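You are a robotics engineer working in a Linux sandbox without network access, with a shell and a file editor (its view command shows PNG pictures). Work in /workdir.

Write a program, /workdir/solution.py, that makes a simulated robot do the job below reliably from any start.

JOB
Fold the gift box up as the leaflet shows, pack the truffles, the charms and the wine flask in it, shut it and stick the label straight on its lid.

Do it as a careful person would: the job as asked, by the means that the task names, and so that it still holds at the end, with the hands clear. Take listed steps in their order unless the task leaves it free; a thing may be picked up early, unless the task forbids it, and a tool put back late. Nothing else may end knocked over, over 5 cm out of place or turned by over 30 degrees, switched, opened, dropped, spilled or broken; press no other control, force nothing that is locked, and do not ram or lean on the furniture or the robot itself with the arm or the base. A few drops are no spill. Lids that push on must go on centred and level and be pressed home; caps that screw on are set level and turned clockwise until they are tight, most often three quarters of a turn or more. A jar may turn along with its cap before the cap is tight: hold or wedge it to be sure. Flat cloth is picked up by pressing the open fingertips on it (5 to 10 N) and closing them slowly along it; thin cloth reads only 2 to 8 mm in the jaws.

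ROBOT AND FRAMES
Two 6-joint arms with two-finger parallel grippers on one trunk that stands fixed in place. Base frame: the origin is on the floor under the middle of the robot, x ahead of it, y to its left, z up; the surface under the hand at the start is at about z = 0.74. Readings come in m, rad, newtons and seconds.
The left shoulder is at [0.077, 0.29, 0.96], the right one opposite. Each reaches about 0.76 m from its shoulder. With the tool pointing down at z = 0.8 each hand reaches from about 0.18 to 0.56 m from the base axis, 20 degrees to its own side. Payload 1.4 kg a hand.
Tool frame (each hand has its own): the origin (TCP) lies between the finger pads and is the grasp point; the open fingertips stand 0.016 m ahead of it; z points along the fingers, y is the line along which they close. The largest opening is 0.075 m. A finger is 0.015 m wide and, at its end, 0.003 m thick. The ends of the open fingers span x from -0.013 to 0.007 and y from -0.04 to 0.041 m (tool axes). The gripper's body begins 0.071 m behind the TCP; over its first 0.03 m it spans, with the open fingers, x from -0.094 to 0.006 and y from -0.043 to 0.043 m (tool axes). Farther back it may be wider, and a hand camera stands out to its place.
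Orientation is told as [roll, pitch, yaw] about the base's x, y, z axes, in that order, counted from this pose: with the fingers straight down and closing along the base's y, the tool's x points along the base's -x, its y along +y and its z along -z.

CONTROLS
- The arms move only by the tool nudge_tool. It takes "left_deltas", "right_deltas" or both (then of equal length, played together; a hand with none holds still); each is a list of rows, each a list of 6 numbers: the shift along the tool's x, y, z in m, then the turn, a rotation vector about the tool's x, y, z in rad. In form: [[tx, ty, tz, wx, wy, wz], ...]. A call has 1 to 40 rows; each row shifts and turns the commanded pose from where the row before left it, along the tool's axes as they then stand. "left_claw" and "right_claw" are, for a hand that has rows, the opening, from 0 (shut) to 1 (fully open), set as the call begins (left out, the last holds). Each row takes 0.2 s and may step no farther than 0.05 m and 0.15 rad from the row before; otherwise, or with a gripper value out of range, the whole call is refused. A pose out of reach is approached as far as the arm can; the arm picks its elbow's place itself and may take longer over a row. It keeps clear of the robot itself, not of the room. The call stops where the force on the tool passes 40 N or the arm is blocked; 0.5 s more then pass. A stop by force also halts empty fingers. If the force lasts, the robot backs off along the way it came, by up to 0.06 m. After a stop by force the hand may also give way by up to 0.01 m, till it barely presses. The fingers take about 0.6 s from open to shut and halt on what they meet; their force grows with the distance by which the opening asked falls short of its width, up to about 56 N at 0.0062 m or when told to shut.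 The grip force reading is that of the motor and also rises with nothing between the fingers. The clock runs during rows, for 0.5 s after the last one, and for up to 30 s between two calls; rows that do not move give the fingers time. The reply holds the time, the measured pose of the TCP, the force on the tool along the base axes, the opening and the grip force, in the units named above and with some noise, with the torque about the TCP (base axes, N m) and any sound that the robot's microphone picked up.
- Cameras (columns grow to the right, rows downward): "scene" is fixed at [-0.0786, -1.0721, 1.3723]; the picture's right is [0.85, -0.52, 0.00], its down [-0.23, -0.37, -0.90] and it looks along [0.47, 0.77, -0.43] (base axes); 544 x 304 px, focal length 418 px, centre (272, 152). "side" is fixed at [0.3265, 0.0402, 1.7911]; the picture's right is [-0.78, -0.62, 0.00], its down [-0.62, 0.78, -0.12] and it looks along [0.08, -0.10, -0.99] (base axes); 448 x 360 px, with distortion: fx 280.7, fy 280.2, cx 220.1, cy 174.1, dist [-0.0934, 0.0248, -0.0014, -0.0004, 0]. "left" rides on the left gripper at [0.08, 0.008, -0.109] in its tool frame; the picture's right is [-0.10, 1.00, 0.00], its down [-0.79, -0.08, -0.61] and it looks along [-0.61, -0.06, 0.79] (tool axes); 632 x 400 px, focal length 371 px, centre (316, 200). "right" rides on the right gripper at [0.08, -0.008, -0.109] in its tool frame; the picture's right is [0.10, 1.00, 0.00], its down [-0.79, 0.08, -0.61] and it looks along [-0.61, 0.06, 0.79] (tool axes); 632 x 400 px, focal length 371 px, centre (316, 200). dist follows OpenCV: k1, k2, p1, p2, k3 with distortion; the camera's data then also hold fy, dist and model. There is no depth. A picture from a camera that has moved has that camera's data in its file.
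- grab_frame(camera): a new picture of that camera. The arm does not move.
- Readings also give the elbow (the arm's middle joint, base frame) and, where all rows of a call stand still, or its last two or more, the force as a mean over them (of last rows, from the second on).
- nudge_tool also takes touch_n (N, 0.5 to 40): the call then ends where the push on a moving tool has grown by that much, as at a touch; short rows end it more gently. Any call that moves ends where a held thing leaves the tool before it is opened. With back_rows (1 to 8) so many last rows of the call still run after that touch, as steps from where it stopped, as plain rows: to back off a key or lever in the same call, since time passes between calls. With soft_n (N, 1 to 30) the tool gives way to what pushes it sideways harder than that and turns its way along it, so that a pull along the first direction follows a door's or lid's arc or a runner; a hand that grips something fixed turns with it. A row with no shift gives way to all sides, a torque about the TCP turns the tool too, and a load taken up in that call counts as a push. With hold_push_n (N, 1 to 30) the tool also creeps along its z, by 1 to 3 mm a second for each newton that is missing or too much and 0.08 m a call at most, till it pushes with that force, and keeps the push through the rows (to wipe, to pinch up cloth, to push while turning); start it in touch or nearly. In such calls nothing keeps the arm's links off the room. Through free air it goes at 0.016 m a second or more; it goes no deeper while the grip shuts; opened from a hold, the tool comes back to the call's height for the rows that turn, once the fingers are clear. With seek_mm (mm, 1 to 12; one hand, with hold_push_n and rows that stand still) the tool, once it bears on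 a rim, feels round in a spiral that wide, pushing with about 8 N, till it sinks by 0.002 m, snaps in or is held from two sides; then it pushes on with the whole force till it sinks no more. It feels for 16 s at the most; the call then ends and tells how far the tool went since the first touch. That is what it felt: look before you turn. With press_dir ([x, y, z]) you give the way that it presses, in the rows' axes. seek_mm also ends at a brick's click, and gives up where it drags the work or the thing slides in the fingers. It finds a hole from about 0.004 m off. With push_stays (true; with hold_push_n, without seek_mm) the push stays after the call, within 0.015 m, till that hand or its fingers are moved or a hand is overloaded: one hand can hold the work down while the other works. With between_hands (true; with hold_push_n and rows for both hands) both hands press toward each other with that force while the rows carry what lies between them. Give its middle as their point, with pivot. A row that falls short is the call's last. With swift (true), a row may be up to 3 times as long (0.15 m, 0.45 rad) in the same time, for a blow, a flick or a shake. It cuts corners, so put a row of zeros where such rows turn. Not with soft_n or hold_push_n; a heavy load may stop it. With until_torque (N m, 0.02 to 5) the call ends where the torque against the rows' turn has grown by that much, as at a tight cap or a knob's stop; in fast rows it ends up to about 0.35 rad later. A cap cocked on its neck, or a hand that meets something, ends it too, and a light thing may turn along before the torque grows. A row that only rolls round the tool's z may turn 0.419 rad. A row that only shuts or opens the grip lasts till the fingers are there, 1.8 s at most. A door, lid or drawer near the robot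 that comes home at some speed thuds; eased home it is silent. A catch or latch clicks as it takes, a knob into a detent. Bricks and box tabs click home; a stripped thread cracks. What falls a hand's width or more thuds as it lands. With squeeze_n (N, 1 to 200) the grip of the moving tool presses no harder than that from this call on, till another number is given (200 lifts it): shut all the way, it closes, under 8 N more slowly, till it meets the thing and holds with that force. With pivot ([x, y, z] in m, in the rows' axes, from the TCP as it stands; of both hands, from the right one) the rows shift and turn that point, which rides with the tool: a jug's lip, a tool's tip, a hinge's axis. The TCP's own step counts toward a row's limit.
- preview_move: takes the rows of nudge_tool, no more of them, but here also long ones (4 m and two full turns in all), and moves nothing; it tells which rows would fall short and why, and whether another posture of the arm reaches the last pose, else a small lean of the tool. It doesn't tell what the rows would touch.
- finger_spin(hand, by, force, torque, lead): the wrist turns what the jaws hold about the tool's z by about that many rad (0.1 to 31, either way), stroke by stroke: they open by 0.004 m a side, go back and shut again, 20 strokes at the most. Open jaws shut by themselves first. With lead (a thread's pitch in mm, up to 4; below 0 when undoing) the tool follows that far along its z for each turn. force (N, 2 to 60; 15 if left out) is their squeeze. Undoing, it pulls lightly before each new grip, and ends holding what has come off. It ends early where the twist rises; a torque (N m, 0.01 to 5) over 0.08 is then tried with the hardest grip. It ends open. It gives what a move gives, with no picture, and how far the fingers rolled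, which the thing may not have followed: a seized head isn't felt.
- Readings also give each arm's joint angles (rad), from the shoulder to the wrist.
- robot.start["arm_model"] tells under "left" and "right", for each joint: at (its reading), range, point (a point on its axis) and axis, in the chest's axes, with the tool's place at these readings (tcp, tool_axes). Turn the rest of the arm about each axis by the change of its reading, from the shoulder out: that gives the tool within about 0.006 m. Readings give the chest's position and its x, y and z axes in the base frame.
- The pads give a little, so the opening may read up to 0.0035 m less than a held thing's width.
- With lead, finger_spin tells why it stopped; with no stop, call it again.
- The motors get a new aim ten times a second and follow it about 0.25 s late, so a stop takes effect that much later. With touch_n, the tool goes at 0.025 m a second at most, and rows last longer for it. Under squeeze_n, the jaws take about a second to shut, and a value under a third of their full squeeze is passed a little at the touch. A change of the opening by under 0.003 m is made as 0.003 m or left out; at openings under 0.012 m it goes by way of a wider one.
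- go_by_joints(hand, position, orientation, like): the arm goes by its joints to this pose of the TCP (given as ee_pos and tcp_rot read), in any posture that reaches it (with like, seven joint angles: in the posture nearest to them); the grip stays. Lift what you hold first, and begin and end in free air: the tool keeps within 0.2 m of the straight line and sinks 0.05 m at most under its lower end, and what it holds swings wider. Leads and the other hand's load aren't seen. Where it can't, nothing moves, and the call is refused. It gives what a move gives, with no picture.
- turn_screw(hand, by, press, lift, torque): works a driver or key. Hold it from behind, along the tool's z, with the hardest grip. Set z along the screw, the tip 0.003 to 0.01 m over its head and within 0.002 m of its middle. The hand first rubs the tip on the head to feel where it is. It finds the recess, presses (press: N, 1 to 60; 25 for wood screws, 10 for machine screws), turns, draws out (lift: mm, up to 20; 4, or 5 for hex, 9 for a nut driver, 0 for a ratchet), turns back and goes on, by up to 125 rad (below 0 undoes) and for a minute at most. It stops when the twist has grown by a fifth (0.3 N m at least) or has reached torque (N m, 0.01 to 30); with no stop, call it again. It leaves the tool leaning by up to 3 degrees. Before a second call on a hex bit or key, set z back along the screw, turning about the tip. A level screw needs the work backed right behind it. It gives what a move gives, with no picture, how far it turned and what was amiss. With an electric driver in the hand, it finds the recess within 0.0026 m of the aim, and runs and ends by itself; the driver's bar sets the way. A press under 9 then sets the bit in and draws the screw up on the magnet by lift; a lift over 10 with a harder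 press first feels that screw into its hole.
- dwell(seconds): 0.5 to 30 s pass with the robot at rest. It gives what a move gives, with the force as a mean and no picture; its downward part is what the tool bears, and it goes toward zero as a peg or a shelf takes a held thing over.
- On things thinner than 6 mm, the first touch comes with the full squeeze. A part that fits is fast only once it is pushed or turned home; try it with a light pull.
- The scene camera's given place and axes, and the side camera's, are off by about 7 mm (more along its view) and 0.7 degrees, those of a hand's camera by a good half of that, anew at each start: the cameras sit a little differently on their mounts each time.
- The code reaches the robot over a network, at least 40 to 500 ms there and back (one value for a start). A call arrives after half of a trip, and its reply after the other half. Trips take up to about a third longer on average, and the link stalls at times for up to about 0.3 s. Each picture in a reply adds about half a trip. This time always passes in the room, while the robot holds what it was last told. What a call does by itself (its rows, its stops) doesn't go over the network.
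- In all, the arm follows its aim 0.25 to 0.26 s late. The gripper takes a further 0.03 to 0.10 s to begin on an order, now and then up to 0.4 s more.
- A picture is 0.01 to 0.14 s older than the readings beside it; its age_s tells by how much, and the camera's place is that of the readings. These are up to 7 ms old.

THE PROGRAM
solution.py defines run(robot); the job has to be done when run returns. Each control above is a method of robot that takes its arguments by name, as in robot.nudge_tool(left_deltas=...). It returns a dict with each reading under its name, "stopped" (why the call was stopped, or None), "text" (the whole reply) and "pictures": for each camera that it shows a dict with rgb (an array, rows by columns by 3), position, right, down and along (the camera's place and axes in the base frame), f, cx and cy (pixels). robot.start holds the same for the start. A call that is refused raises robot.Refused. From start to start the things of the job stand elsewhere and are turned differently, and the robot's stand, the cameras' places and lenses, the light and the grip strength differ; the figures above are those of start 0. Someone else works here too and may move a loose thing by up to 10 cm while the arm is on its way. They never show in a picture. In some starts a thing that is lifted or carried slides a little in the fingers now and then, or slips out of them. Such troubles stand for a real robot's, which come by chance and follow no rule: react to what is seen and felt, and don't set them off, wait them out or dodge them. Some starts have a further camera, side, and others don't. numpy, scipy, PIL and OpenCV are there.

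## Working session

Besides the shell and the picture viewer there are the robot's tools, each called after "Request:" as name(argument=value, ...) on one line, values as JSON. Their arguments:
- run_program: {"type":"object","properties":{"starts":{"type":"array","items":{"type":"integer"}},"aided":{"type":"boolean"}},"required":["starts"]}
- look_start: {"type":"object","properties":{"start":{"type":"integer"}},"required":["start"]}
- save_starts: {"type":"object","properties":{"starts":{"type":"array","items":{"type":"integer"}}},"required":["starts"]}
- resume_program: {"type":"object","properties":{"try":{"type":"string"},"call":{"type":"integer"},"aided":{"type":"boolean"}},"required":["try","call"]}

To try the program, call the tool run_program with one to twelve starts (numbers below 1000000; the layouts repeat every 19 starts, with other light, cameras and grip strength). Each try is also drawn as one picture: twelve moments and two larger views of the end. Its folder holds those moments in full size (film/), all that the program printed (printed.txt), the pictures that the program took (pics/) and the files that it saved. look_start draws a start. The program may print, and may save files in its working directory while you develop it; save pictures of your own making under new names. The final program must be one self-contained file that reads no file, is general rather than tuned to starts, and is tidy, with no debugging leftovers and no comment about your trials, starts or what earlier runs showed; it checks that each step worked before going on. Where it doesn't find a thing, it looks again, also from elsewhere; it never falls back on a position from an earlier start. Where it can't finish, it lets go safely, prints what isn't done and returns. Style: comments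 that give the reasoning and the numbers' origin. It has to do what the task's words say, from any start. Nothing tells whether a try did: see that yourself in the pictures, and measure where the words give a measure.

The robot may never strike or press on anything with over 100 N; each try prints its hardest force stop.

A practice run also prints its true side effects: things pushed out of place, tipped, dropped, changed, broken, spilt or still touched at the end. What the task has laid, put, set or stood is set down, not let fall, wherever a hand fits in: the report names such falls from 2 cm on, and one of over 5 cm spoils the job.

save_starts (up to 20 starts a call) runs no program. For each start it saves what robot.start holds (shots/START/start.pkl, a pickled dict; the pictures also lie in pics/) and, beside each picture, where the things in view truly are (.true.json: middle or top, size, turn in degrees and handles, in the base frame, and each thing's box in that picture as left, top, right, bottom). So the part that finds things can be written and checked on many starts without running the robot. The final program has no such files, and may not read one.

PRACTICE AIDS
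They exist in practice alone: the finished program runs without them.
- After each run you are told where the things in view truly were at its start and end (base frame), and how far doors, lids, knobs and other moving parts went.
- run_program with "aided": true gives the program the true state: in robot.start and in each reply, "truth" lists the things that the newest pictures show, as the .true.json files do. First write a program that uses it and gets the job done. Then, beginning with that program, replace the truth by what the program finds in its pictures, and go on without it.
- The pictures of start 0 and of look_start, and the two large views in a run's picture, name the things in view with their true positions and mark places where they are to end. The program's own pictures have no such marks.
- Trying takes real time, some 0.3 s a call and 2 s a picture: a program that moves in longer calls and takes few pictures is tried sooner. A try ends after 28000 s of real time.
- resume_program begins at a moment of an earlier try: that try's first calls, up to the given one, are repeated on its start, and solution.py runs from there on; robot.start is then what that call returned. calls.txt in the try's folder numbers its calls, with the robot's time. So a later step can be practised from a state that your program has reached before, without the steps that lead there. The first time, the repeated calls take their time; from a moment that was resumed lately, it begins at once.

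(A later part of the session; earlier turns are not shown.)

```bash
cd /workdir; cat src/a_geom.py src/b_arm.py
```

```text
import copy
import functools
import itertools
import re

import cv2
import numpy as np
from scipy.ndimage import map_coordinates
from scipy.optimize import least_squares, minimize
from scipy.spatial.transform import Rotation

# Lengths are in mm and angles in degrees, unless a name says otherwise.
# The "box frame" has its origin under the middle of the box's floor, X toward
# the lid (away from the robot), Y to the left and Z up from the table.
LEFT, RIGHT = 1, -1
NAME = {LEFT: "left", RIGHT: "right"}
TABLE_Z = 740.0
FINGERS_DOWN = np.diag([-1.0, 1.0, -1.0])
TIP = np.array([0.0, 0.0, 16.0])        # end of the shut fingers, tool frame
OPENING = 75.0


# ---------------------------------------------------------------- rigid motions

def expm(rotvec):
    return cv2.Rodrigues(np.asarray(rotvec, float))[0]


def logm(R):
    return Rotation.from_matrix(R).as_rotvec()


def pose(R=None, p=(0, 0, 0)):
    T = np.eye(4)
    if R is not None:
        T[:3, :3] = R
    T[:3, 3] = p
    return T


def inv(T):
    return pose(T[:3, :3].T, -T[:3, :3].T @ T[:3, 3])


def apply(T, points):
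    return np.asarray(points, float) @ T[:3, :3].T + T[:3, 3]


def turn_z(angle):
    return expm([0, 0, np.radians(angle)])


def planar(x, y, yaw, z=TABLE_Z):
    return pose(turn_z(yaw), (x, y, z))


def yaw_of(T):
    return np.degrees(np.arctan2(T[1, 0], T[0, 0]))


def about(point, rotvec_deg):
    """A turn about an axis through `point`."""
    R = expm(np.radians(rotvec_deg))
    return pose(R, point - R @ np.asarray(point, float))


def corners(xs, ys, zs):
    return np.array(list(itertools.product(xs, ys, zs)), float)


def clearance(points, block):
    """How far the nearest point keeps outside an upright block, given by its corners."""
    beyond = np.maximum(block.min(0) - points, points - block.max(0))
    return (np.linalg.norm(np.maximum(beyond, 0), axis=1) + np.minimum(beyond.max(1), 0)).min()


def cosd(a):
    return np.cos(np.radians(a))


def sind(a):
    return np.sin(np.radians(a))


def attitude(yaw, lean_x=0.0, lean_y=0.0):
    """Fingers down and turned by yaw; then the wrist leans toward +X and +Y."""
    return expm(np.radians([-lean_y, lean_x, 0])) @ turn_z(yaw) @ FINGERS_DOWN


class Chain:
    """One arm's kinematics, from the model that the robot gives at the start."""
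    JOINTS = [0, 1, 3, 4, 5, 6]         # the third of the seven readings is a dummy

    def __init__(self, model, chest):
        self.at = np.array(model["at"])[self.JOINTS]
        self.range = np.array(model["range"])[self.JOINTS]
        self.points = apply(chest, 1e3 * np.array(model["point"])[self.JOINTS])
        axes = np.array(model["axis"])[self.JOINTS] @ chest[:3, :3].T
        self.axes = axes / np.linalg.norm(axes, axis=1)[:, None]
        R = Rotation.from_matrix(np.array(model["tool_axes"]).T).as_matrix()
        self.tool = chest @ pose(R, 1e3 * np.array(model["tcp"]))

    def forward(self, q):
        """The tool's pose, the Jacobian and a point on each joint's axis."""
        T, axes, points = np.eye(4), [], []
        for axis, point, angle in zip(self.axes, self.points, q - self.at):
            axes.append(T[:3, :3] @ axis)
            points.append(apply(T, point))
            R = expm(axis * angle)
            T = T @ pose(R, point - R @ point)
        T, axes, points = T @ self.tool, np.array(axes), np.array(points)
        return T, np.vstack([np.cross(axes, T[:3, 3] - points).T, axes.T]), points

    def inverse(self, goal, q):
        """Joint angles for a pose, searched from q, and what is left over in mm."""
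        scale = np.array([1, 1, 1, 300, 300, 300.0])
        for _ in range(40):
            T, J, _ = self.forward(q)
            e = scale * np.r_[goal[:3, 3] - T[:3, 3], logm(goal[:3, :3] @ T[:3, :3].T)]
            if np.abs(e).max() < 0.01:
                break
            J = J * scale[:, None]
            step = np.linalg.solve(J.T @ J + 10 * np.eye(6), J.T @ e)
            q = np.clip(q + step * min(1, 0.4 / np.abs(step).max()), *self.range.T)
        return q, np.linalg.norm(e)


# ---------------------------------------------------------------- the box blank

def _both(half):
    return half + [(x, -y) for x, y in half[::-1]]


def _make_panels():
    """name: (parent, point on the crease, axis that folds it up, flat outline)."""
    panels = {
        "floor": (None, None, None, _both([(-56.5, 93.4), (56.5, 93.4)])),
        "front": ("floor", (-56.5, 0), (0, 1), _both([(-127.5, 90), (-56.5, 90)])),
        "back": ("floor", (56.5, 0), (0, -1), _both([(56.5, 90), (127.5, 90)])),
        "lid": ("back", (127.5, 0), (0, -1), _both([(127.5, 82), (237, 82)])),
        "tuck": ("lid", (237, 0), (0, -1),
                 _both([(237, 77), (278, 77), (289, 74), (297, 66), (300, 55)])),
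    }
    ear = [(60, 90), (60, 140.8), (110, 140.8), (123.3, 117), (125.5, 90)]
    wing = [(129, 82), (131, 92), (135.5, 103), (142.7, 113.5), (152, 124), (163, 134),
            (175.5, 143), (208, 143), (230, 82)]
    for s in (LEFT, RIGHT):
        for name, parent, y, outline in (
                ("front ear", "front", 90, [(-x, y) for x, y in ear]),
                ("back ear", "back", 90, ear),
                ("wing", "lid", 82, wing),
                ("outer", "floor", 93.4, [(-58.4, 93.4), (-58.4, 164.4), (58.4, 164.4), (58.4, 93.4)]),
                ("top", ("outer", s), 164.4, [(-54.6, 164.4), (-54.6, 171.2), (54.6, 171.2), (54.6, 164.4)]),
                ("inner", ("top", s), 171.2,
                 [(-54.6, 171.2), (-51, 239.5), (51, 239.5), (54.6, 171.2)])):
            panels[name, s] = (parent, (0, s * y), (s, 0), [(u, s * v) for u, v in outline])
    return panels


PANELS = _make_panels()
CARD = (0.7, 1.3)                       # heights between which the flat card shows red


def panel_poses(angles, panels=PANELS):
    """For each panel, the motion from its flat place to its folded one."""
    poses = {}
    for name, (parent, point, axis, _) in panels.items():
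        if parent is None:
            poses[name] = np.eye(4)
            continue
        turn = angles.get(name, 0.0) * np.array([*axis, 0.0])
        poses[name] = poses[parent] @ about((*point, 1.0), turn)
    return poses


def lowest(R, width=0.0):
    """The corner of the fingertips (11 mm wide, 3 mm thick) that touches down first."""
    tips = corners((-6, 5.5), (-width / 2 - 2.5, width / 2 + 2.5), [16])
    heights = tips @ R[2]
    return tips[heights < heights.min() + 0.3].mean(0)


# ---------------------------------------------------------------- moving the arms

# Joint stiffness in N mm/rad: the motors' gains (from the lag of the readings
# under load), less a quarter for the links' own flex.
STIFFNESS = 0.75e3 * np.array([300, 330, 400, 17, 14, 10.0])

# The robot keeps its hands off the shelf that the arms stand on, and off their feet.
SHELF = corners((-160, 160), (-420, 420), (812, 847))
BODY = [SHELF] + [corners((40, 112), (250 * s, 330 * s), (847, 1000)) for s in NAME]


def hand_hulls(width):
    """Convex pieces that cover a gripper, in its tool frame; the fingers come first."""
    # Sections of a finger: z, x of its sloping side, thickness.
    sections = ((16, -6, 3), (0, -19, 6), (-21, -37, 17), (-41, -63, 25), (-55, -92, 26))
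    fingers = [np.array([(x, g * (width / 2 + y), z) for z, slope, thick in sections[k:k + 2]
                         for x, y in ((slope, 0), (slope, 0.7 * thick), (6, 0), (6, thick))], float)
               for g in (-1, 1) for k in range(len(sections) - 1)]
    return fingers + [corners((-95, 5), (-55, 55), (-57, -101)),        # racks and body
                      corners((-76, -12), (-32, 32), (-100, -230)),     # wrist motors
                      corners((-20, 98), (-26, 26), (-90, -130))]       # camera on its arm


@functools.cache
def hand_points(width):
    """The corners of those pieces, and the points half way between them."""
    return np.vstack([(a + b) / 2 for hull in hand_hulls(width)
                      for a, b in itertools.combinations_with_replacement(hull, 2)])


class Trouble(Exception):
    """A step did not go as it should."""


class Way:
    """A waypoint: the tool's point `point` is at p, and exerts `force` (N) there.

    `step` is the travel per row of 0.2 s on the way to it, `rest` the rows spent there.
    """

    def __init__(self, R, p, point=TIP, force=(0, 0, 0), step=40.0, rest=0):
        self.R, self.p = R, np.array(p, float)
        self.point, self.force = np.array(point, float), np.array(force, float)
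        self.step, self.rest = step, rest

    def pose(self):
        return pose(self.R, self.p - self.R @ self.point)

    def within(self, frame):
        R = frame[:3, :3]
        return Way(R @ self.R, apply(frame, self.p), self.point, R @ self.force,
                   self.step, self.rest)

    def but(self, by=(0, 0, 0), back=0.0, **changes):
        """The same waypoint, shifted, or drawn back along the fingers."""
        way = Way(self.R, self.p + by - back * self.R[:, 2], self.point, self.force, self.step)
        for name, value in changes.items():
            setattr(way, name, np.array(value, float) if name == "force" else value)
        return way

    def rows_from(self, last):
        travel = np.linalg.norm(self.p - apply(last.pose(), self.point))
        turn = np.linalg.norm(logm(last.R.T @ self.R))
        load = np.linalg.norm(self.force - last.force)
        return max(1, int(np.ceil(max(travel / self.step, turn / 0.125, load / 8) - 1e-6)))

    def blend(self, last, t):
        start = apply(last.pose(), self.point)
        return Way(last.R @ expm(t * logm(last.R.T @ self.R)), start + t * (self.p - start),
                   self.point, last.force + t * (self.force - last.force))


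class Arm:
    """One arm: what it was told, what it reads and where it truly is."""

    def __init__(self, side, reply):
        self.side, self.name = side, NAME[side]
        chest = pose(np.array(reply["chest axes"]).T, 1e3 * np.array(reply["chest position"]))
        self.chain = Chain(reply["arm_model"][self.name], chest)
        self.offsets = np.zeros(6)      # true joint angles less the readings
        self.shift = np.zeros(3)        # what is left over near the present work
        self.mount = None               # the hand camera's pose in the tool frame
        self.update(reply)
        self.rebase(self.read)

    def update(self, reply):
        R = Rotation.from_euler("xyz", reply[self.name + "_tcp_rot"]).as_matrix()
        self.read = pose(R @ FINGERS_DOWN, 1e3 * np.array(reply[self.name + "_ee_pos"]))
        self.q = np.array(reply[self.name + "_joint angles"])[Chain.JOINTS]
        self.width = 1e3 * reply[self.name + "_width"]
        self.felt = np.array(reply[self.name + "_force"])

    def rebase(self, told):
        """Plans on from where the tool is; the robot counts its next rows from `told`."""
        self.told, self.q_told = told, self.q + self.offsets
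        T = self.true()
        self.way = Way(T[:3, :3], apply(T, TIP))

    def true(self):
        T = self.chain.forward(self.q + self.offsets)[0]
        return pose(None, self.shift) @ T @ inv(self.chain.forward(self.q)[0]) @ self.read

    def correct(self, by):
        """The tool has been found to lie `by` from where it was thought to be."""
        self.shift = self.shift + by
        self.way = self.way.but(by)

    def astray(self):
        return np.linalg.norm(apply(self.true(), self.way.point) - self.way.p) > 8

    def aimed(self, way, q):
        """The readings to ask for: the soft joints must be aimed past a point to push on it."""
        wrench = np.r_[way.force, np.cross(way.R @ way.point, way.force)]
        return q + self.chain.forward(q)[1].T @ wrench / STIFFNESS - self.offsets

    def command(self, way):
        self.q_told, _ = self.chain.inverse(pose(None, -self.shift) @ way.pose(), self.q_told)
        return self.chain.forward(self.aimed(way, self.q_told))[0]

    def shortfall(self, ways, frame, margin=4.0, width=OPENING):
        """By about how many mm the waypoints are out of reach, or too near the robot's body.

        `margin` is the degrees that each joint is to have to spare.
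        """
        q, (low, high), worst = self.chain.at, self.chain.range.T, 0.0
        for way in ways:
            way = way.within(frame)
            q, miss = self.chain.inverse(way.pose(), q)
            both = np.array([q, self.aimed(way, q)])
            spare = np.degrees(np.minimum(both - low, high - both).min())
            hand = apply(self.chain.forward(both[1])[0], hand_points(width))
            near = min(clearance(hand, block) for block in BODY)
            worst = max(worst, miss - 0.5 + 3 * max(margin - spare, 0), 8 - near)
        return worst

    def reaches(self, ways, frame, margin=4.0):
        return self.shortfall(ways, frame, margin) <= 0


class Rig:
    """Plays lists of waypoints on one arm or both."""

    def __init__(self, robot):
        self.robot = robot
        self.arm = {s: Arm(s, robot.start) for s in NAME}
        self.clicks = 0

    def call(self, tool, **arguments):
        reply = getattr(self.robot, tool)(**arguments)
        for arm in self.arm.values():
            arm.update(reply)
        for line in reply["text"].splitlines():
            self.clicks += line.count("click") if line.startswith("heard") else 0
        return reply

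    def play(self, paths, opening=None, **options):
        """Moves through paths = {side: [Way, ...]}, given in the base frame.

        Two paths run in step, waypoint by waypoint. `opening` = {side: mm} is set first.
        Gives why the move ended early, or None.
        """
        poses = {s: [] for s in paths}
        for k in range(max(map(len, paths.values()))):
            ways = {s: path[min(k, len(path) - 1)] for s, path in paths.items()}
            n = max(way.rows_from(self.arm[s].way) for s, way in ways.items())
            rest = max(path[k].rest for path in paths.values() if k < len(path))
            for s, way in ways.items():
                arm = self.arm[s]
                poses[s] += [arm.command(way.blend(arm.way, (i + 1) / n)) for i in range(n)]
                poses[s] += [poses[s][-1]] * rest
                arm.way = way
        for s, width in (opening or {}).items():
            options[NAME[s] + "_claw"] = float(np.clip(width / OPENING, 0, 1))
        return self._send(poses, options)

    def _send(self, poses, options):
        """Sends the poses in calls of at most 40 rows."""
        restarts = 0
        while any(poses.values()):
            poses = self._split({s: [self.arm[s].told] + p for s, p in poses.items()})
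            deltas = {NAME[s] + "_deltas": self._rows([self.arm[s].told] + p[:40])
                      for s, p in poses.items()}
            reply = self.call("nudge_tool", **deltas, **options)
            why, sent = reply["stopped"], 40
            # Only the last row matters: the arm gets past one on the way as well as it can.
            last = str(len(next(iter(deltas.values()))))
            short = [name for name, rows in re.findall(r"(left|right) hand out of reach[^:]*: row ([\d, ]+)",
                                                       reply["text"]) if last in re.findall(r"\d+", rows)]
            for s, p in poses.items():
                self.arm[s].told = self.arm[s].read if why or NAME[s] in short else p[:40][-1]
            if "held thing left" in str(why) and restarts < 4:
                # Card that gives in the jaws is reported so too; the steps check their grips.
                row = re.search(r"stopped in row (\d+)", reply["text"])
                sent, restarts = int(row.group(1)) - 1 if row else 0, restarts + 1
            elif why or any(self.arm[s].astray() for s, p in poses.items() if NAME[s] in short and len(p) <= 40):
                for s in poses:
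                    self.arm[s].rebase(self.arm[s].told)
                return why or "a pose is out of reach"
            poses = {s: p[sent:] for s, p in poses.items()}
        return None

    @staticmethod
    def _split(poses):
        """The poses after the first, with more put in where a step is too long for a row."""
        out = {s: [] for s in poses}
        for k in range(1, len(next(iter(poses.values())))):
            steps = {s: inv(p[k - 1]) @ p[k] for s, p in poses.items()}
            n = max(1 + int(max(np.linalg.norm(d[:3, 3]) / 49,
                                np.linalg.norm(logm(d[:3, :3])) / 0.148))
                    for d in steps.values())
            for s, d in steps.items():
                out[s] += [poses[s][k - 1] @ pose(expm(logm(d[:3, :3]) * t), d[:3, 3] * t)
                           for t in np.arange(1, n + 1) / n]
        return out

    @staticmethod
    def _rows(poses):
        steps = [inv(a) @ b for a, b in zip(poses, poses[1:])]
        return [[*map(float, d[:3, 3] / 1e3), *map(float, logm(d[:3, :3]))] for d in steps]
```

```bash
cd /workdir; cat src/c_vision.py
```

```text
# ---------------------------------------------------------------- seeing

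# Each colour test is about 1 higher on its thing than on what lies around it. They use
# ratios, of the channels or of neighbouring pixels, so shade and exposure matter little.

def red_card(r, g, b):
    """The card gives 0.24 here, wood 0.03; the last term leaves out the mauve walls."""
    red = (r + b - 2 * g - 2 * np.maximum(b - g - 0.15 * (r - g), 0)) / (r + g + b + 30)
    return np.clip(red / 0.24, 0, 1)


def grey(r, g, b):
    """The feeder and the tray give about 0, wood -0.12."""
    return np.clip((b - r) / (r + g + b + 30), -0.14, 0.03) / 0.12


def teal(r, g, b):
    return np.clip((g + b - 2 * r) / (r + g + b + 30) / 0.2, 0, 1)


def dark(r, g, b):
    return -np.log(np.maximum(np.maximum(r, g), b) + 20)


def amber(r, g, b):
    """The wine and the gilt neck give 0.2, wood 0.07 at the most."""
    return np.clip((g - b) / (r + g + b + 30), 0.04, 0.18) / 0.14


def white(r, g, b):
    """Steep, since in sunlight the feeder's top is nearly as bright as the label."""
    return 2.5 * np.log(np.minimum(np.minimum(r, g), b) + 20)


def robot_hulls(arm):
    """Convex pieces that cover an arm and its hand, in the base frame."""
    hand = [apply(arm.true(), hull) for hull in hand_hulls(arm.width)]
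    joints = arm.chain.forward(arm.q + arm.offsets)[2]
    joints = [joints[0] * (1, 1, 0) + (0, 0, 870), *joints[1:5], hand[-2].mean(0)]
    cube = corners(*[(-42, 42)] * 3)
    return hand + [np.vstack([a + cube, b + cube]) for a, b in zip(joints, joints[1:])]


def camera_pose(picture):
    R = np.array([picture["right"], picture["down"], picture["along"]]).T
    return pose(Rotation.from_matrix(R).as_matrix(), 1e3 * np.array(picture["position"]))


class View:
    """A picture and its camera's pose T, which may be off by `doubt` (mm, degrees).

    `pivot` is the point about which the two doubts are independent.
    """

    def __init__(self, picture, T, pivot, doubt):
        rgb = np.asarray(picture["rgb"])
        self.f = np.array([picture["f"], picture.get("fy", picture["f"])], float)
        self.centre = np.array([picture["cx"], picture["cy"]]) - 0.5
        if picture.get("dist") is not None:
            K = np.array([[self.f[0], 0, self.centre[0]], [0, self.f[1], self.centre[1]], [0, 0, 1]])
            rgb = cv2.undistort(rgb, K, np.array(picture["dist"], float))
        self.rgb = cv2.GaussianBlur(rgb.astype(np.float32), (0, 0), 0.7)
        self.T, self.pivot, self.doubt = T, np.array(pivot, float), doubt
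        self.hidden = np.zeros(rgb.shape[:2], np.uint8)
        self._tested = {}

    def test(self, colour):
        """The picture under a colour test, NaN where something stands in the way."""
        if colour not in self._tested:
            values = colour(*np.moveaxis(self.rgb, 2, 0))
            self._tested[colour] = np.where(self.hidden > 0, np.nan, values)
        return self._tested[colour]

    def pixels(self, local):
        return local[..., :2] / np.maximum(local[..., 2:], 1e-3) * self.f + self.centre

    def project(self, points):
        return self.pixels(apply(inv(self.T), points))

    def paint(self, mask, points):
        """Fills in the convex hull of the points, cut off just before the lens."""
        local = apply(inv(self.T), points)
        seen, behind = local[local[:, 2] >= 15], local[local[:, 2] < 15]
        if len(seen):
            a, b = seen[:, None], behind[None]
            cuts = a + (b - a) * (a[..., 2:] - 15) / (a[..., 2:] - b[..., 2:])
            uv = self.pixels(np.vstack([seen, cuts.reshape(-1, 3)]))
            cv2.fillConvexPoly(mask, cv2.convexHull(np.round(8 * uv).astype(np.int32)), 1, shift=3)

    def hide(self, hulls, margin):
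        mask = np.zeros_like(self.hidden)
        for hull in hulls:
            self.paint(mask, hull)
        self.hidden |= cv2.dilate(mask, np.ones((2 * margin + 1,) * 2, np.uint8))


def sample(image, uv, order=1, outside=np.nan):
    return map_coordinates(image, [uv[..., 1], uv[..., 0]], order=order, cval=outside)


class Thing:
    """Something to find by its silhouette: convex panels, a colour test and a pose.

    Each panel is a slab between the two `heights`.
    """

    def __init__(self, panels, colour, heights):
        self.panels, self.colour, self.heights = panels, colour, heights
        self.frame, self.angles = planar(0, 0, 0), {}
        self.outline, self.rim, self.inside = {}, {}, {}
        for name, (_, _, _, outline) in panels.items():
            points = self.outline[name] = np.c_[outline, np.zeros(len(outline))]
            rim = []
            for a, b in zip(points, np.roll(points, -1, 0)):
                length = np.linalg.norm(b - a)
                along = (b - a) / length
                out = np.cross(along, (0, 0, 1))
                out *= np.sign(out @ (a - points.mean(0)))
                rim += [(a + u * along, along, out) for u in np.arange(2.5, length - 1, 4)]
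            self.rim[name] = np.array(rim)
            low, high = points.min(0), points.max(0)
            counts = np.maximum(np.round(np.sqrt((high - low) / 3)), 1)
            grid = corners(*[l + (h - l) * (np.arange(n) + 0.5) / n
                             for l, h, n in zip(low, high, counts)])
            p, _, out = self.rim[name].transpose(1, 0, 2)
            self.inside[name] = grid[(((grid[:, None] - p) * out).sum(2) < 0).all(1)]

    def __copy__(self):
        twin = object.__new__(Thing)
        twin.__dict__.update(self.__dict__, angles=dict(self.angles))
        return twin

    @classmethod
    def block(cls, size, colour, heights):
        x, y = size[0] / 2, size[1] / 2
        return cls({"body": (None, None, None, _both([(-x, y), (x, y)]))}, colour, heights)

    def hulls(self):
        return [apply(self.frame @ T, np.vstack([self.outline[name] + (0, 0, z) for z in self.heights]))
                for name, T in panel_poses(self.angles, self.panels).items()]

    def cover(self, view):
        mask = np.zeros_like(view.hidden)
        for hull in self.hulls():
            view.paint(mask, hull)
        return mask

    def hangs_on(self, name, crease):
        while name is not None and name != crease:
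            name = self.panels[name][0]
        return name is not None

    def silhouette(self, view):
        """Points on it: their panels, places, pixels and outward normals in the picture."""
        names, rims = [], []
        for k, (name, T) in enumerate(panel_poses(self.angles, self.panels).items()):
            T = self.frame @ T
            rim = self.rim[name] @ T[:3, :3].T
            rim[:, 0] += T[:3, 3]
            # Of the slab's two faces, that one bounds the picture whose edge lies farther out.
            eye = view.T[:3, 3] - rim[:, 0]
            far = (eye @ T[:3, 2]) * (eye * rim[:, 2]).sum(1) < 0
            rim[:, 0] += np.where(far, *self.heights[::-1])[:, None] * T[:3, 2]
            names += [k] * len(rim)
            rims.append(rim)
        points, along, out = np.vstack(rims).transpose(1, 0, 2)
        uv = view.project(points)
        normal = (view.project(points + along) - uv)[:, ::-1] * (1, -1)
        normal /= np.linalg.norm(normal, axis=1, keepdims=True) + 1e-9
        normal *= np.sign(((view.project(points + out) - uv) * normal).sum(1))[:, None]
        # Narrow slits show the card's own colour, so an edge needs some room outside it.
        taken = self.cover(view) | view.hidden
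        free = apply(inv(view.T), points)[:, 2] > 40
        for gap in (2, 4, 8):
            free &= sample(taken, uv + gap * normal, 0, 1) == 0
        return np.array(names)[free], points[free], uv[free], normal[free]

    def edges(self, view, reach):
        """For each point of the silhouette, how far out the colour ends, within `reach` px."""
        names, points, uv, normal = self.silhouette(view)
        steps = np.arange(-reach - 2, reach + 2.1)
        profile = sample(view.test(self.colour), uv[:, None] + steps[:, None] * normal[:, None])
        drop = np.nan_to_num(profile[:, :-2] - profile[:, 2:])
        k = 1 + (drop[:, 1:-1] * (1 - 0.5 * np.abs(steps[2:-2]) / reach)).argmax(1)
        before, peak, after = (drop[np.arange(len(k)), k + i] for i in (-1, 0, 1))
        fraction = np.clip(0.5 * (before - after) / np.minimum(before - 2 * peak + after, -1e-6), -1, 1)
        found = peak > 0.15
        return names, points, normal, steps[1:-1][k] + fraction, found

    def fit(self, views, doubt, creases=None, reaches=(24, 16, 10, 6, 4, 3, 3)):
        """Moves the thing, its creases and the cameras till the silhouettes lie on the edges.

        `doubt` is that of its place and turn, `creases` = {name: doubt}. Gives the share
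        of the silhouette that then lies on an edge.
        """
        creases = creases or {}
        sigma = np.array([doubt[0], doubt[0], doubt[1], *creases.values()]
                         + [d for view in views for d in view.doubt for _ in range(3)], float)
        moved = np.zeros(len(sigma))
        for reach in reaches:
            rows, errors, scales = [], [], []
            for k, view in enumerate(views):
                names, points, normal, error, found = self.edges(view, reach)
                J, depth = self._slopes(view, names, points, normal, creases)
                row = np.zeros((len(J), len(sigma)))
                first = 3 + len(creases)
                row[:, :first], row[:, first + 6 * k:first + 6 * k + 6] = J[:, :first], J[:, first:]
                rows.append(row[found])
                errors.append(error[found])
                # Half a pixel from the picture and 0.7 mm from the outline's measures.
                scales.append(np.hypot(0.5, 0.7 * view.f[0] / depth[found]))
            J, error, scale = np.vstack(rows), np.concatenate(errors), np.concatenate(scales)
            step = np.zeros(len(sigma))
            for _ in range(4):
                # Neighbouring points err alike, so five of them count as one.
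                slack = np.maximum(reach / 3, scale)
                weight = 0.2 / slack ** 2 / (1 + ((error - J @ step) / slack) ** 2)
                H = J.T @ (J * weight[:, None]) + np.diag(sigma ** -2.0)
                step = np.linalg.solve(H, J.T @ (weight * error) - moved / sigma ** 2)
            moved += step
            self.frame = pose(None, (*step[:2], 0)) @ self.frame @ pose(turn_z(step[2]))
            for name, turn in zip(creases, step[3:]):
                self.angles[name] = self.angles.get(name, 0.0) + turn
            for view, change in zip(views, step[3 + len(creases):].reshape(-1, 6)):
                view.T = pose(None, change[:3]) @ about(view.pivot, change[3:]) @ view.T
                view.pivot = view.pivot + change[:3]
        self.covariance = np.linalg.inv(H)
        on_edge = np.concatenate([self.edges(view, 3)[4] for view in views])
        return on_edge.mean() if len(on_edge) >= 12 else 0.0

    def _slopes(self, view, names, points, normal, creases):
        """Pixels by which each point moves outward per mm or degree of each unknown."""
        local = apply(inv(view.T), points)
        slope = normal * view.f / local[:, 2:]
        slope = np.c_[slope, -(slope * local[:, :2]).sum(1) / local[:, 2]] @ view.T[:3, :3].T

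        def turning(centre):
            return np.radians(np.cross(points - centre, slope))

        columns = [slope[:, :2], turning(self.frame[:3, 3])[:, 2]]
        poses = panel_poses(self.angles, self.panels)
        for crease in creases:
            parent, point, axis, _ = self.panels[crease]
            T = self.frame @ poses[parent]
            rides = np.array([self.hangs_on(name, crease) for name in self.panels])[names]
            columns.append(rides * (turning(apply(T, (*point, 1))) @ (T[:3, :2] @ axis)))
        return np.column_stack(columns + [-slope, -turning(view.pivot)]), local[:, 2]

    def search(self, views, span, turn, step=10.0, turn_step=6.0):
        """Tries poses all round the present one, and keeps that which stands out best.

        Gives by how much its colour test exceeds that just outside its silhouette.
        """
        poses = panel_poses(self.angles, self.panels)
        top = (0, 0, self.heights[1])
        inside = np.vstack([apply(poses[name], grid + top) for name, grid in self.inside.items()])
        ring = np.vstack([apply(poses[name], rim[::4, 0] + 1.2 * step * rim[::4, 2] + (0, 0, z))
                          for name, rim in self.rim.items() for z in self.heights])
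        probes = []
        for view in views:
            wide = copy.copy(view)      # takes in what may come into view at other poses
            wide.f = view.f / 2
            free = sample(self.cover(wide), wide.project(apply(self.frame, ring)), 0, 1) == 0
            probes.append((view, inside, ring[free]))
        shifts = corners(*[np.arange(-span, span + 1, step)] * 2, [0])[:, None]
        best, start = -np.inf, self.frame
        for yaw in np.arange(-turn, turn + 1, turn_step):
            frame, score = start @ pose(turn_z(yaw)), 0
            for view, *groups in probes:
                means, seen = [], 1.0
                for points in groups:
                    values = sample(view.test(self.colour), view.project(apply(frame, points) + shifts), 0)
                    count = np.isfinite(values).sum(1)
                    means.append(np.nansum(values, 1) / np.maximum(count, 1))
                    seen = np.minimum(seen, count / max(len(points), 1))
                score = score + (means[0] - means[1]) * np.sqrt(seen) / len(views)
            if score.max() > best:
                best, self.frame = score.max(), pose(None, shifts[score.argmax(), 0]) @ frame
        return best

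    def mismatch(self, views):
        """The area, in cm2, that is coloured in the pictures or in the model but not in both."""
        total = 0.0
        for view in views:
            colour, cover = view.test(self.colour), self.cover(view) > 0
            wrong = (cover & (colour < 0.5)) | (~cover & (colour > 0.5))
            depth = np.linalg.norm(self.frame[:3, 3] - view.T[:3, 3])
            total += wrong.sum() * (depth / view.f[0] / 10) ** 2
        return total

    def measure(self, views, crease, turns):
        """Changes a crease by that of the turns which fits best; a tie goes to the least."""
        expected, costs = self.angles.get(crease, 0.0), []
        for turn in turns:
            self.angles[crease] = expected + turn
            costs.append(self.mismatch(views) + 0.02 * abs(turn))
        self.angles[crease] = expected + turns[np.argmin(costs)]


def finger_apex(view, guess):
    """The top of a fingertip that stands against red card, near the pixel `guess`."""
    x, y = np.round(guess).astype(int) - 30
    patch = view.rgb[y:y + 60, x:x + 60]
    if red_card(*patch[:8].reshape(-1, 3).T).min() < 0.4:
        return None
    patch = cv2.resize(patch[..., 0], None, fx=4, fy=4, interpolation=cv2.INTER_CUBIC)
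    dark, bright = np.percentile(patch[-40:], 12), np.median(patch[:40])
    mask = cv2.morphologyEx((patch < (dark + bright) / 2).astype(np.uint8), cv2.MORPH_OPEN,
                            np.ones((7, 7), np.uint8))
    count, labels = cv2.connectedComponents(mask)
    if bright < 1.5 * dark + 10 or count < 2:
        return None
    rows, columns = np.nonzero(labels == 1 + np.bincount(labels[-8:].ravel(), minlength=count)[1:].argmax())
    top = rows.min()
    if not 20 < top < 200:
        return None
    middle = columns[(rows > top + 4) & (rows < top + 12)].mean()
    return np.array([x + (middle + 0.5) / 4, y + top / 4]) - 0.5


def camera_place(view, mount, width):
    """Where a hand camera sits in the tool frame, from the two open fingertips, or None."""
    half, rays = width / 2 + 1.75, []
    for g in (-1, 1):
        apex = finger_apex(view, view.pixels(apply(inv(mount), (6, g * half, 15.3))))
        if apex is None:
            return None
        rays.append(mount[:3, :3] @ np.r_[(apex - view.centre) / view.f, 1])
    lengths = np.linalg.lstsq(np.c_[-rays[0], rays[1]], (0, 2 * half, 0), rcond=None)[0]
    place = (6, 0, 15.3) - (rays[0] * lengths[0] + rays[1] * lengths[1]) / 2
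    return place if np.linalg.norm(place - mount[:3, 3]) < 14 else None


def make_goods():
    """The three goods in the order of packing, as measured; each is long along its Y."""
    # The flask's wine shows at its shoulder and round a white label; its neck is gilt.
    flask = Thing({"body": (None, None, None, [(-23, -50), (23, -50), (23, 24), (-23, 24)]),
                   "neck": (None, None, None, [(-7, 24), (7, 24), (7, 50), (-7, 50)])},
                  amber, (8, 22))
    flask.inside["body"] = np.vstack([corners((-14, 0, 14), (17, 22), [0]),
                                      corners((-21, 21), (-40, -20, 0), [0])])
    return {"truffles": Thing.block((50, 105), dark, (5, 22)),
            "charms": Thing.block((50, 80), teal, (5, 21)),
            "wine flask": flask}
```

```bash
cd /workdir; cat src/d_worker.py
```

```text
# ---------------------------------------------------------------- eye and hand together

BASE = np.eye(4)
SETTLE = 8          # rows at rest: after a quick move the hand arrives a second after its readings


class Worker(Rig):
    """Keeps track of where things are, and moves the hands in the box's frame."""

    def __init__(self, robot):
        super().__init__(robot)
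        self.box = Thing(PANELS, red_card, CARD)
        self.tray = Thing.block((270, 150), grey, (0, 12))
        self.feeder = Thing.block((120, 118), grey, (0, 75))
        self.scene = camera_pose(robot.start["pictures"]["scene"])
        self.screens = []               # hulls that hide parts of the box from the cameras
        self.room = [0.0, 1e3]          # x between which the table is free
        self.holds = {}                 # side: (the box frame that it keeps to, its waypoint)
        for arm in self.arm.values():
            arm.mount = inv(arm.read) @ camera_pose(robot.start["pictures"][arm.name])

    # ------------------------------------------------------------ moving

    def frame(self, side):
        """A hand that holds the box must not follow each new estimate, or it would drag it."""
        return self.holds[side][0] if side in self.holds else self.box.frame

    def go(self, side, ways, opening=None, frame=None, **options):
        self.both({side: ways}, None if opening is None else {side: opening}, frame, **options)

    def both(self, paths, opening=None, frame=None, **options):
        paths = {s: [way.within(self.frame(s) if frame is None else frame) for way in path]
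                 for s, path in paths.items()}
        why = self.play(paths, opening, **options)
        if why:
            raise Trouble(why)

    def wait(self, seconds):
        self.call("dwell", seconds=seconds)

    def park(self, *sides):
        """Out of the other arm's way, over the tray or the feeder."""
        self.both({s: [Way(attitude(-45 * s, 0, 15 * s), (310, 330 * s, TABLE_Z + 170))]
                   for s in sides}, frame=BASE)

    def withdraw(self, side):
        """Draws a free hand back along its fingers and up, from wherever it has got to."""
        self.arm[side].rebase(self.arm[side].told)
        way = self.arm[side].way.but(back=70, step=15)
        self.play({side: [way, way.but((0, 30 * side, max(0, TABLE_Z + 130 - way.p[2])))]})

    def leaning(self, side, ways, frame):
        """The first of the waypoints that is in reach, with the wrist leant toward the shoulder if need be."""
        for lean, way in itertools.product((0, 5, 10, 15, 20, 27, 35), ways):
            toward = apply(inv(frame), self.arm[side].chain.points[0]) - way.p
            axis = np.cross((0, 0, 1), toward) / np.linalg.norm(toward[:2])
            leant = way.but(R=expm(np.radians(lean) * axis) @ way.R)
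            if self.arm[side].reaches([leant], frame):
                return leant
        raise Trouble("a place is out of the %s arm's reach" % NAME[side])

    def touch(self, side, R, xy, height=0.0, point=TIP, force=10.0):
        """Presses on something of known height, and corrects the arm's height by it."""
        arm = self.arm[side]
        for _ in range(5):
            self.go(side, [Way(R, (*xy, height + 4), point, step=12),
                           Way(R, (*xy, height), point, (0, 0, -force), step=4, rest=2)])
            T = arm.true()
            low = apply(T, lowest(T[:3, :3], arm.width))[2] - TABLE_Z
            push = max(arm.felt[2], 0)
            # The links bend by 0.13 mm a newton, which the motors don't read.
            arm.shift[2] += height - low - 0.13 * push + (push < 4)
            if push >= 4:
                return
        raise Trouble("the fingers don't find the table")

    # ------------------------------------------------------------ looking

    def view(self, side, picture=None, doubt=None, screened=True):
        """A picture from a hand's camera, or with side None from the scene camera."""
        name = NAME.get(side, "scene")
        picture = picture or self.robot.grab_frame(camera=name)["pictures"][name]
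        if side is None:
            view = View(picture, self.scene, self.box.frame[:3, 3], doubt or (1.5, 0.2))
            view.hide([SHELF], 3)
        else:
            arm = self.arm[side]
            T = pose(None, -arm.shift) @ arm.true()
            view = View(picture, T @ arm.mount, apply(T, TIP), doubt or (4.0, 0.7))
            view.hide([apply(T, hull) for hull in hand_hulls(arm.width)[:-2]], 6)
        others = [hull for s in NAME if s != side for hull in robot_hulls(self.arm[s])]
        view.hide(others + self.screens * screened, 2 if side is None else 8)
        return view

    def settle(self, side, way, frame, opening=None):
        """Goes to a waypoint in free air, and comes to rest there for a picture."""
        self.go(side, [way.but(rest=SETTLE)], opening, frame)
        arm = self.arm[side]
        if np.linalg.norm(arm.read[:3, 3] - arm.told[:3, 3]) > 4:       # it has lost count
            arm.rebase(arm.read)

    def aim(self, side, R, target, distance):
        """Puts a point of the base frame into the upper half of a hand's picture, above the fingers."""
        point = apply(self.arm[side].mount, (0, -0.24 * distance, distance))
        ways = [Way(turn_z(turn) @ R, target, point) for turn in (0, 20, -20)]
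        T = self.leaning(side, ways, BASE).pose()
        self.settle(side, Way(T[:3, :3], apply(T, TIP)), BASE, OPENING)

    def adopt(self, side, view):
        """Takes over what a fit has found of the error in a hand's place."""
        arm = self.arm[side]
        arm.correct(view.pivot - apply(arm.true(), TIP))

    def look(self, side, creases=None, spot=(-30, 150, 145)):
        """Finds the box anew with a hand's camera, from that hand's side, and the scene camera.

        `creases` = {name: how far its angle may be off}. Gives the two views.
        """
        for k in range(3):
            X, Y, Z = spot
            ways = [Way(attitude(-90 * side, 0, 14 * side), (X + ahead, side * (Y + 15 * k), Z + 30 * k))
                    for ahead in (0, 25, 50, 80)]
            self.settle(side, self.leaning(side, ways, self.box.frame), self.box.frame, OPENING)
            views, before = [self.view(side), self.view(None)], copy.copy(self.box)
            if self.match(views, creases or {}, k):
                self.adopt(side, views[0])
                return views
            self.box = before
        raise Trouble("the box isn't seen")

    def match(self, views, creases, lost):
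        """Fits the box to the views: first coarsely by area, then finely by its edges."""
        if lost:
            self.box.search(views, 40 if self.holds else 120, 18)
        for crease, doubt in creases.items():
            if doubt >= 8:
                self.box.measure(views, crease, np.arange(-4 * doubt, 4 * doubt + 1, 4))
        return self.box.fit(views, (8, 3), creases) > 0.7

    # ------------------------------------------------------------ finding the way about

    def calibrate(self):
        """Finds the blank, and from several views of it the errors of joints and cameras."""
        pictures = self.robot.start["pictures"]
        self.box.frame = planar(370, -40, 0)    # the middle of what both hands can reach
        views = [self.view(s, pictures[NAME[s]], (12, 4)) for s in NAME]
        self.box.search(views + [self.view(None, pictures["scene"])], 190, 54, 12)
        self.park(LEFT, RIGHT)
        for _ in range(3):
            scene = self.view(None, doubt=(10, 0.8))
            self.box.search([scene], 110, 30)
            self.box.fit([scene], (30, 10), reaches=(8, 6, 4, 3, 3))
            guess, sights = self.box.frame, []
            for s in NAME:
                self.sight_blank(s, guess, sights)
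            enough = all(sum(sight[0] == s for sight in sights) >= 3 for s in NAME)
            if enough and self.solve_offsets(guess, sights) < 5:
                break
        else:
            raise Trouble("the views of the blank don't agree")
        scene = self.view(None, doubt=(12, 0.8))
        self.box.fit([scene], (0.5, 0.2), reaches=(10, 8, 6, 4, 3, 3))
        self.scene = scene.T

    def sight_blank(self, s, guess, sights):
        """Adds views from one hand: its readings and its camera's pose over the blank."""
        arm, places = self.arm[s], []
        target = (np.clip(guess[0, 3], 330, 400), guess[1, 3] + 40 * s, TABLE_Z)
        for yaw, lean_x, lean_y, distance in ((-45, -15, 0, 320), (0, 0, 25, 300), (-45, 0, 40, 300),
                                              (-90, 0, 25, 270), (-90, -5, 0, 250)):
            self.aim(s, attitude(s * yaw, lean_x, s * lean_y), target, distance)
            view, blank = self.view(s, doubt=(30, 10)), copy.copy(self.box)
            places.append(camera_place(view, arm.mount, arm.width))
            if places[-1] is not None:
                arm.mount[:3, 3] = np.median([p for p in places if p is not None], axis=0)
            for span in (70, 40, 40):
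                blank.search([view], span, 12)
                if blank.fit([view], (0.01, 0.01), reaches=(45, 35, 25, 16, 10, 6, 4, 3, 3)) > 0.8:
                    # Beside the picture's own doubt, sag and play give 1.5 mm and half a degree.
                    doubt = blank.covariance[3:, 3:] + np.diag([1.5] * 3 + [0.5] * 3) ** 2
                    sights.append((s, arm.q, arm.read, inv(blank.frame) @ view.T,
                                   np.linalg.inv(np.linalg.cholesky(doubt))))
                    self.solve_offsets(guess, sights)
                    break
        self.park(s)

    def solve_offsets(self, guess, sights):
        """Sets the joint offsets and the blank's pose that explain the views best.

        Gives the worst miss, in standard deviations.
        """

        def unpack(x):
            offsets = {LEFT: np.radians(x[:6]), RIGHT: np.radians(x[6:12])}
            return offsets, pose(None, (*x[12:14], 0)) @ guess @ pose(turn_z(x[14]))

        def misses(x):
            offsets, blank = unpack(x)
            rows = []
            for s, q, read, camera, weight in sights:
                chain, seen = self.arm[s].chain, blank @ camera @ inv(self.arm[s].mount)
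                T = chain.forward(q + offsets[s])[0] @ inv(chain.forward(q)[0]) @ read
                turn = np.degrees(logm(T[:3, :3] @ seen[:3, :3].T))
                rows.append(weight @ np.r_[apply(T, TIP) - apply(seen, TIP), turn])
            return np.concatenate(rows)

        # Offsets are of a few degrees; the scene camera places the blank within 15 mm.
        prior = np.array([2, 2, 2.5, 3, 2, 4] * 2 + [15, 15, 1.0])
        x = least_squares(lambda x: np.r_[misses(x), x / prior], np.zeros(15)).x
        offsets, self.box.frame = unpack(x)
        for s, arm in self.arm.items():
            arm.offsets = offsets[s]
            arm.rebase(arm.told)
        return np.abs(misses(x)).max()

    def survey(self):
        """Finds the tray and the label feeder, which the folding has to keep clear of."""
        self.tray.frame, self.feeder.frame = planar(400, 290, 0), planar(440, -430, 0)
        for s, thing, yaw in ((LEFT, self.tray, -90), (RIGHT, self.feeder, 0)):
            thing.search([self.view(None)], 170, 36)
            for k in range(4):
                self.aim(s, attitude(yaw), apply(thing.frame, (0, 0, thing.heights[1])), 340)
                thing.frame = planar(*thing.frame[:2, 3], 0)
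                views = [self.view(s), self.view(None)]
                thing.search(views, 100 + 30 * k, 42)
                if thing.fit(views[:1], (15, 8)) > 0.6:
                    break
            else:
                raise Trouble("the tray or the label feeder isn't found")
            self.park(s)
        self.screens = self.feeder.hulls()
        # The table reaches at least as near as the things on it. The leaflet stands at its back.
        x = np.vstack(self.box.hulls())[:, 0]
        self.room = [min(x.min(), np.vstack(self.tray.hulls() + self.screens)[:, 0].min()),
                     max(x.max() + 20, 665)]

    # ------------------------------------------------------------ choosing where to work

    def rehearse(self, work):
        """Plays `work` on a stand-in that only takes notes, in the box's frame.

        Gives each hand's waypoints, and points that the hands will sweep.
        """
        ways, widths, swept = {s: [] for s in NAME}, {s: 40 for s in NAME}, []

        def note(paths, opening=None, frame=None, **_):
            stand_in.clicks += 1
            widths.update(opening or {})
            for s, path in paths.items() if frame is None else ():
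                swept.extend(apply(way.pose(), hand_points(widths[s])) for way in path)
                for way in path:
                    if not ways[s] or way.but(step=25).rows_from(ways[s][-1]) > 1:
                        ways[s].append(way)

        stand_in = copy.copy(self)
        stand_in.box, stand_in.holds, stand_in.both = copy.copy(self.box), dict(self.holds), note
        stand_in.wait = stand_in.touch = stand_in.look = lambda *_, **__: []
        work(stand_in)
        return ways, np.vstack(swept)

    def find_place(self, preferred, work):
        """The box frame nearest to `preferred` = (x, y, yaw) in which `work` can be done."""
        ways, swept = self.rehearse(work)
        swept = np.unique(4 * np.round(swept[swept[:, 2] < 90] / 4), axis=0)
        card = np.vstack([apply(T, self.box.rim[name][:, 0])
                          for name, T in panel_poses(self.box.angles).items()])
        # The goods stand 25 mm high on the tray, and the label overhangs the feeder by 23.
        blocks = [(self.tray.frame, corners((-135, 135), (-75, 75), (-99, 12))),
                  (self.tray.frame, corners((-112, 112), (-55, 55), (-99, 25))),
                  (self.feeder.frame, corners((-83, 60), (-60, 60), (-99, 76)))]

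        def cost(place):
            frame = planar(*place)
            short = [self.arm[s].shortfall(ways[s], frame, 6, 40) for s in NAME]
            short += [8 - clearance(apply(inv(T) @ frame, np.vstack([swept, card])), block)
                      for T, block in blocks]
            short += [min(self.room[0], 270) - apply(frame, self.box.outline["floor"])[:, 0].min(),
                      apply(frame, card)[:, 0].max() - self.room[1]]
            return 10 * np.maximum(short, 0).sum() + np.linalg.norm((place - preferred) * (1, 0.4, 2.5))

        start = np.array([preferred[0] + 15, self.box.frame[1, 3], preferred[2]])
        simplex = start + np.vstack([(0, 0, 0), np.diag([25, 40, 8])])
        return planar(*minimize(cost, start, method="Nelder-Mead", options={
            "initial_simplex": simplex, "xatol": 2, "fatol": 4, "maxfev": 90}).x)
```

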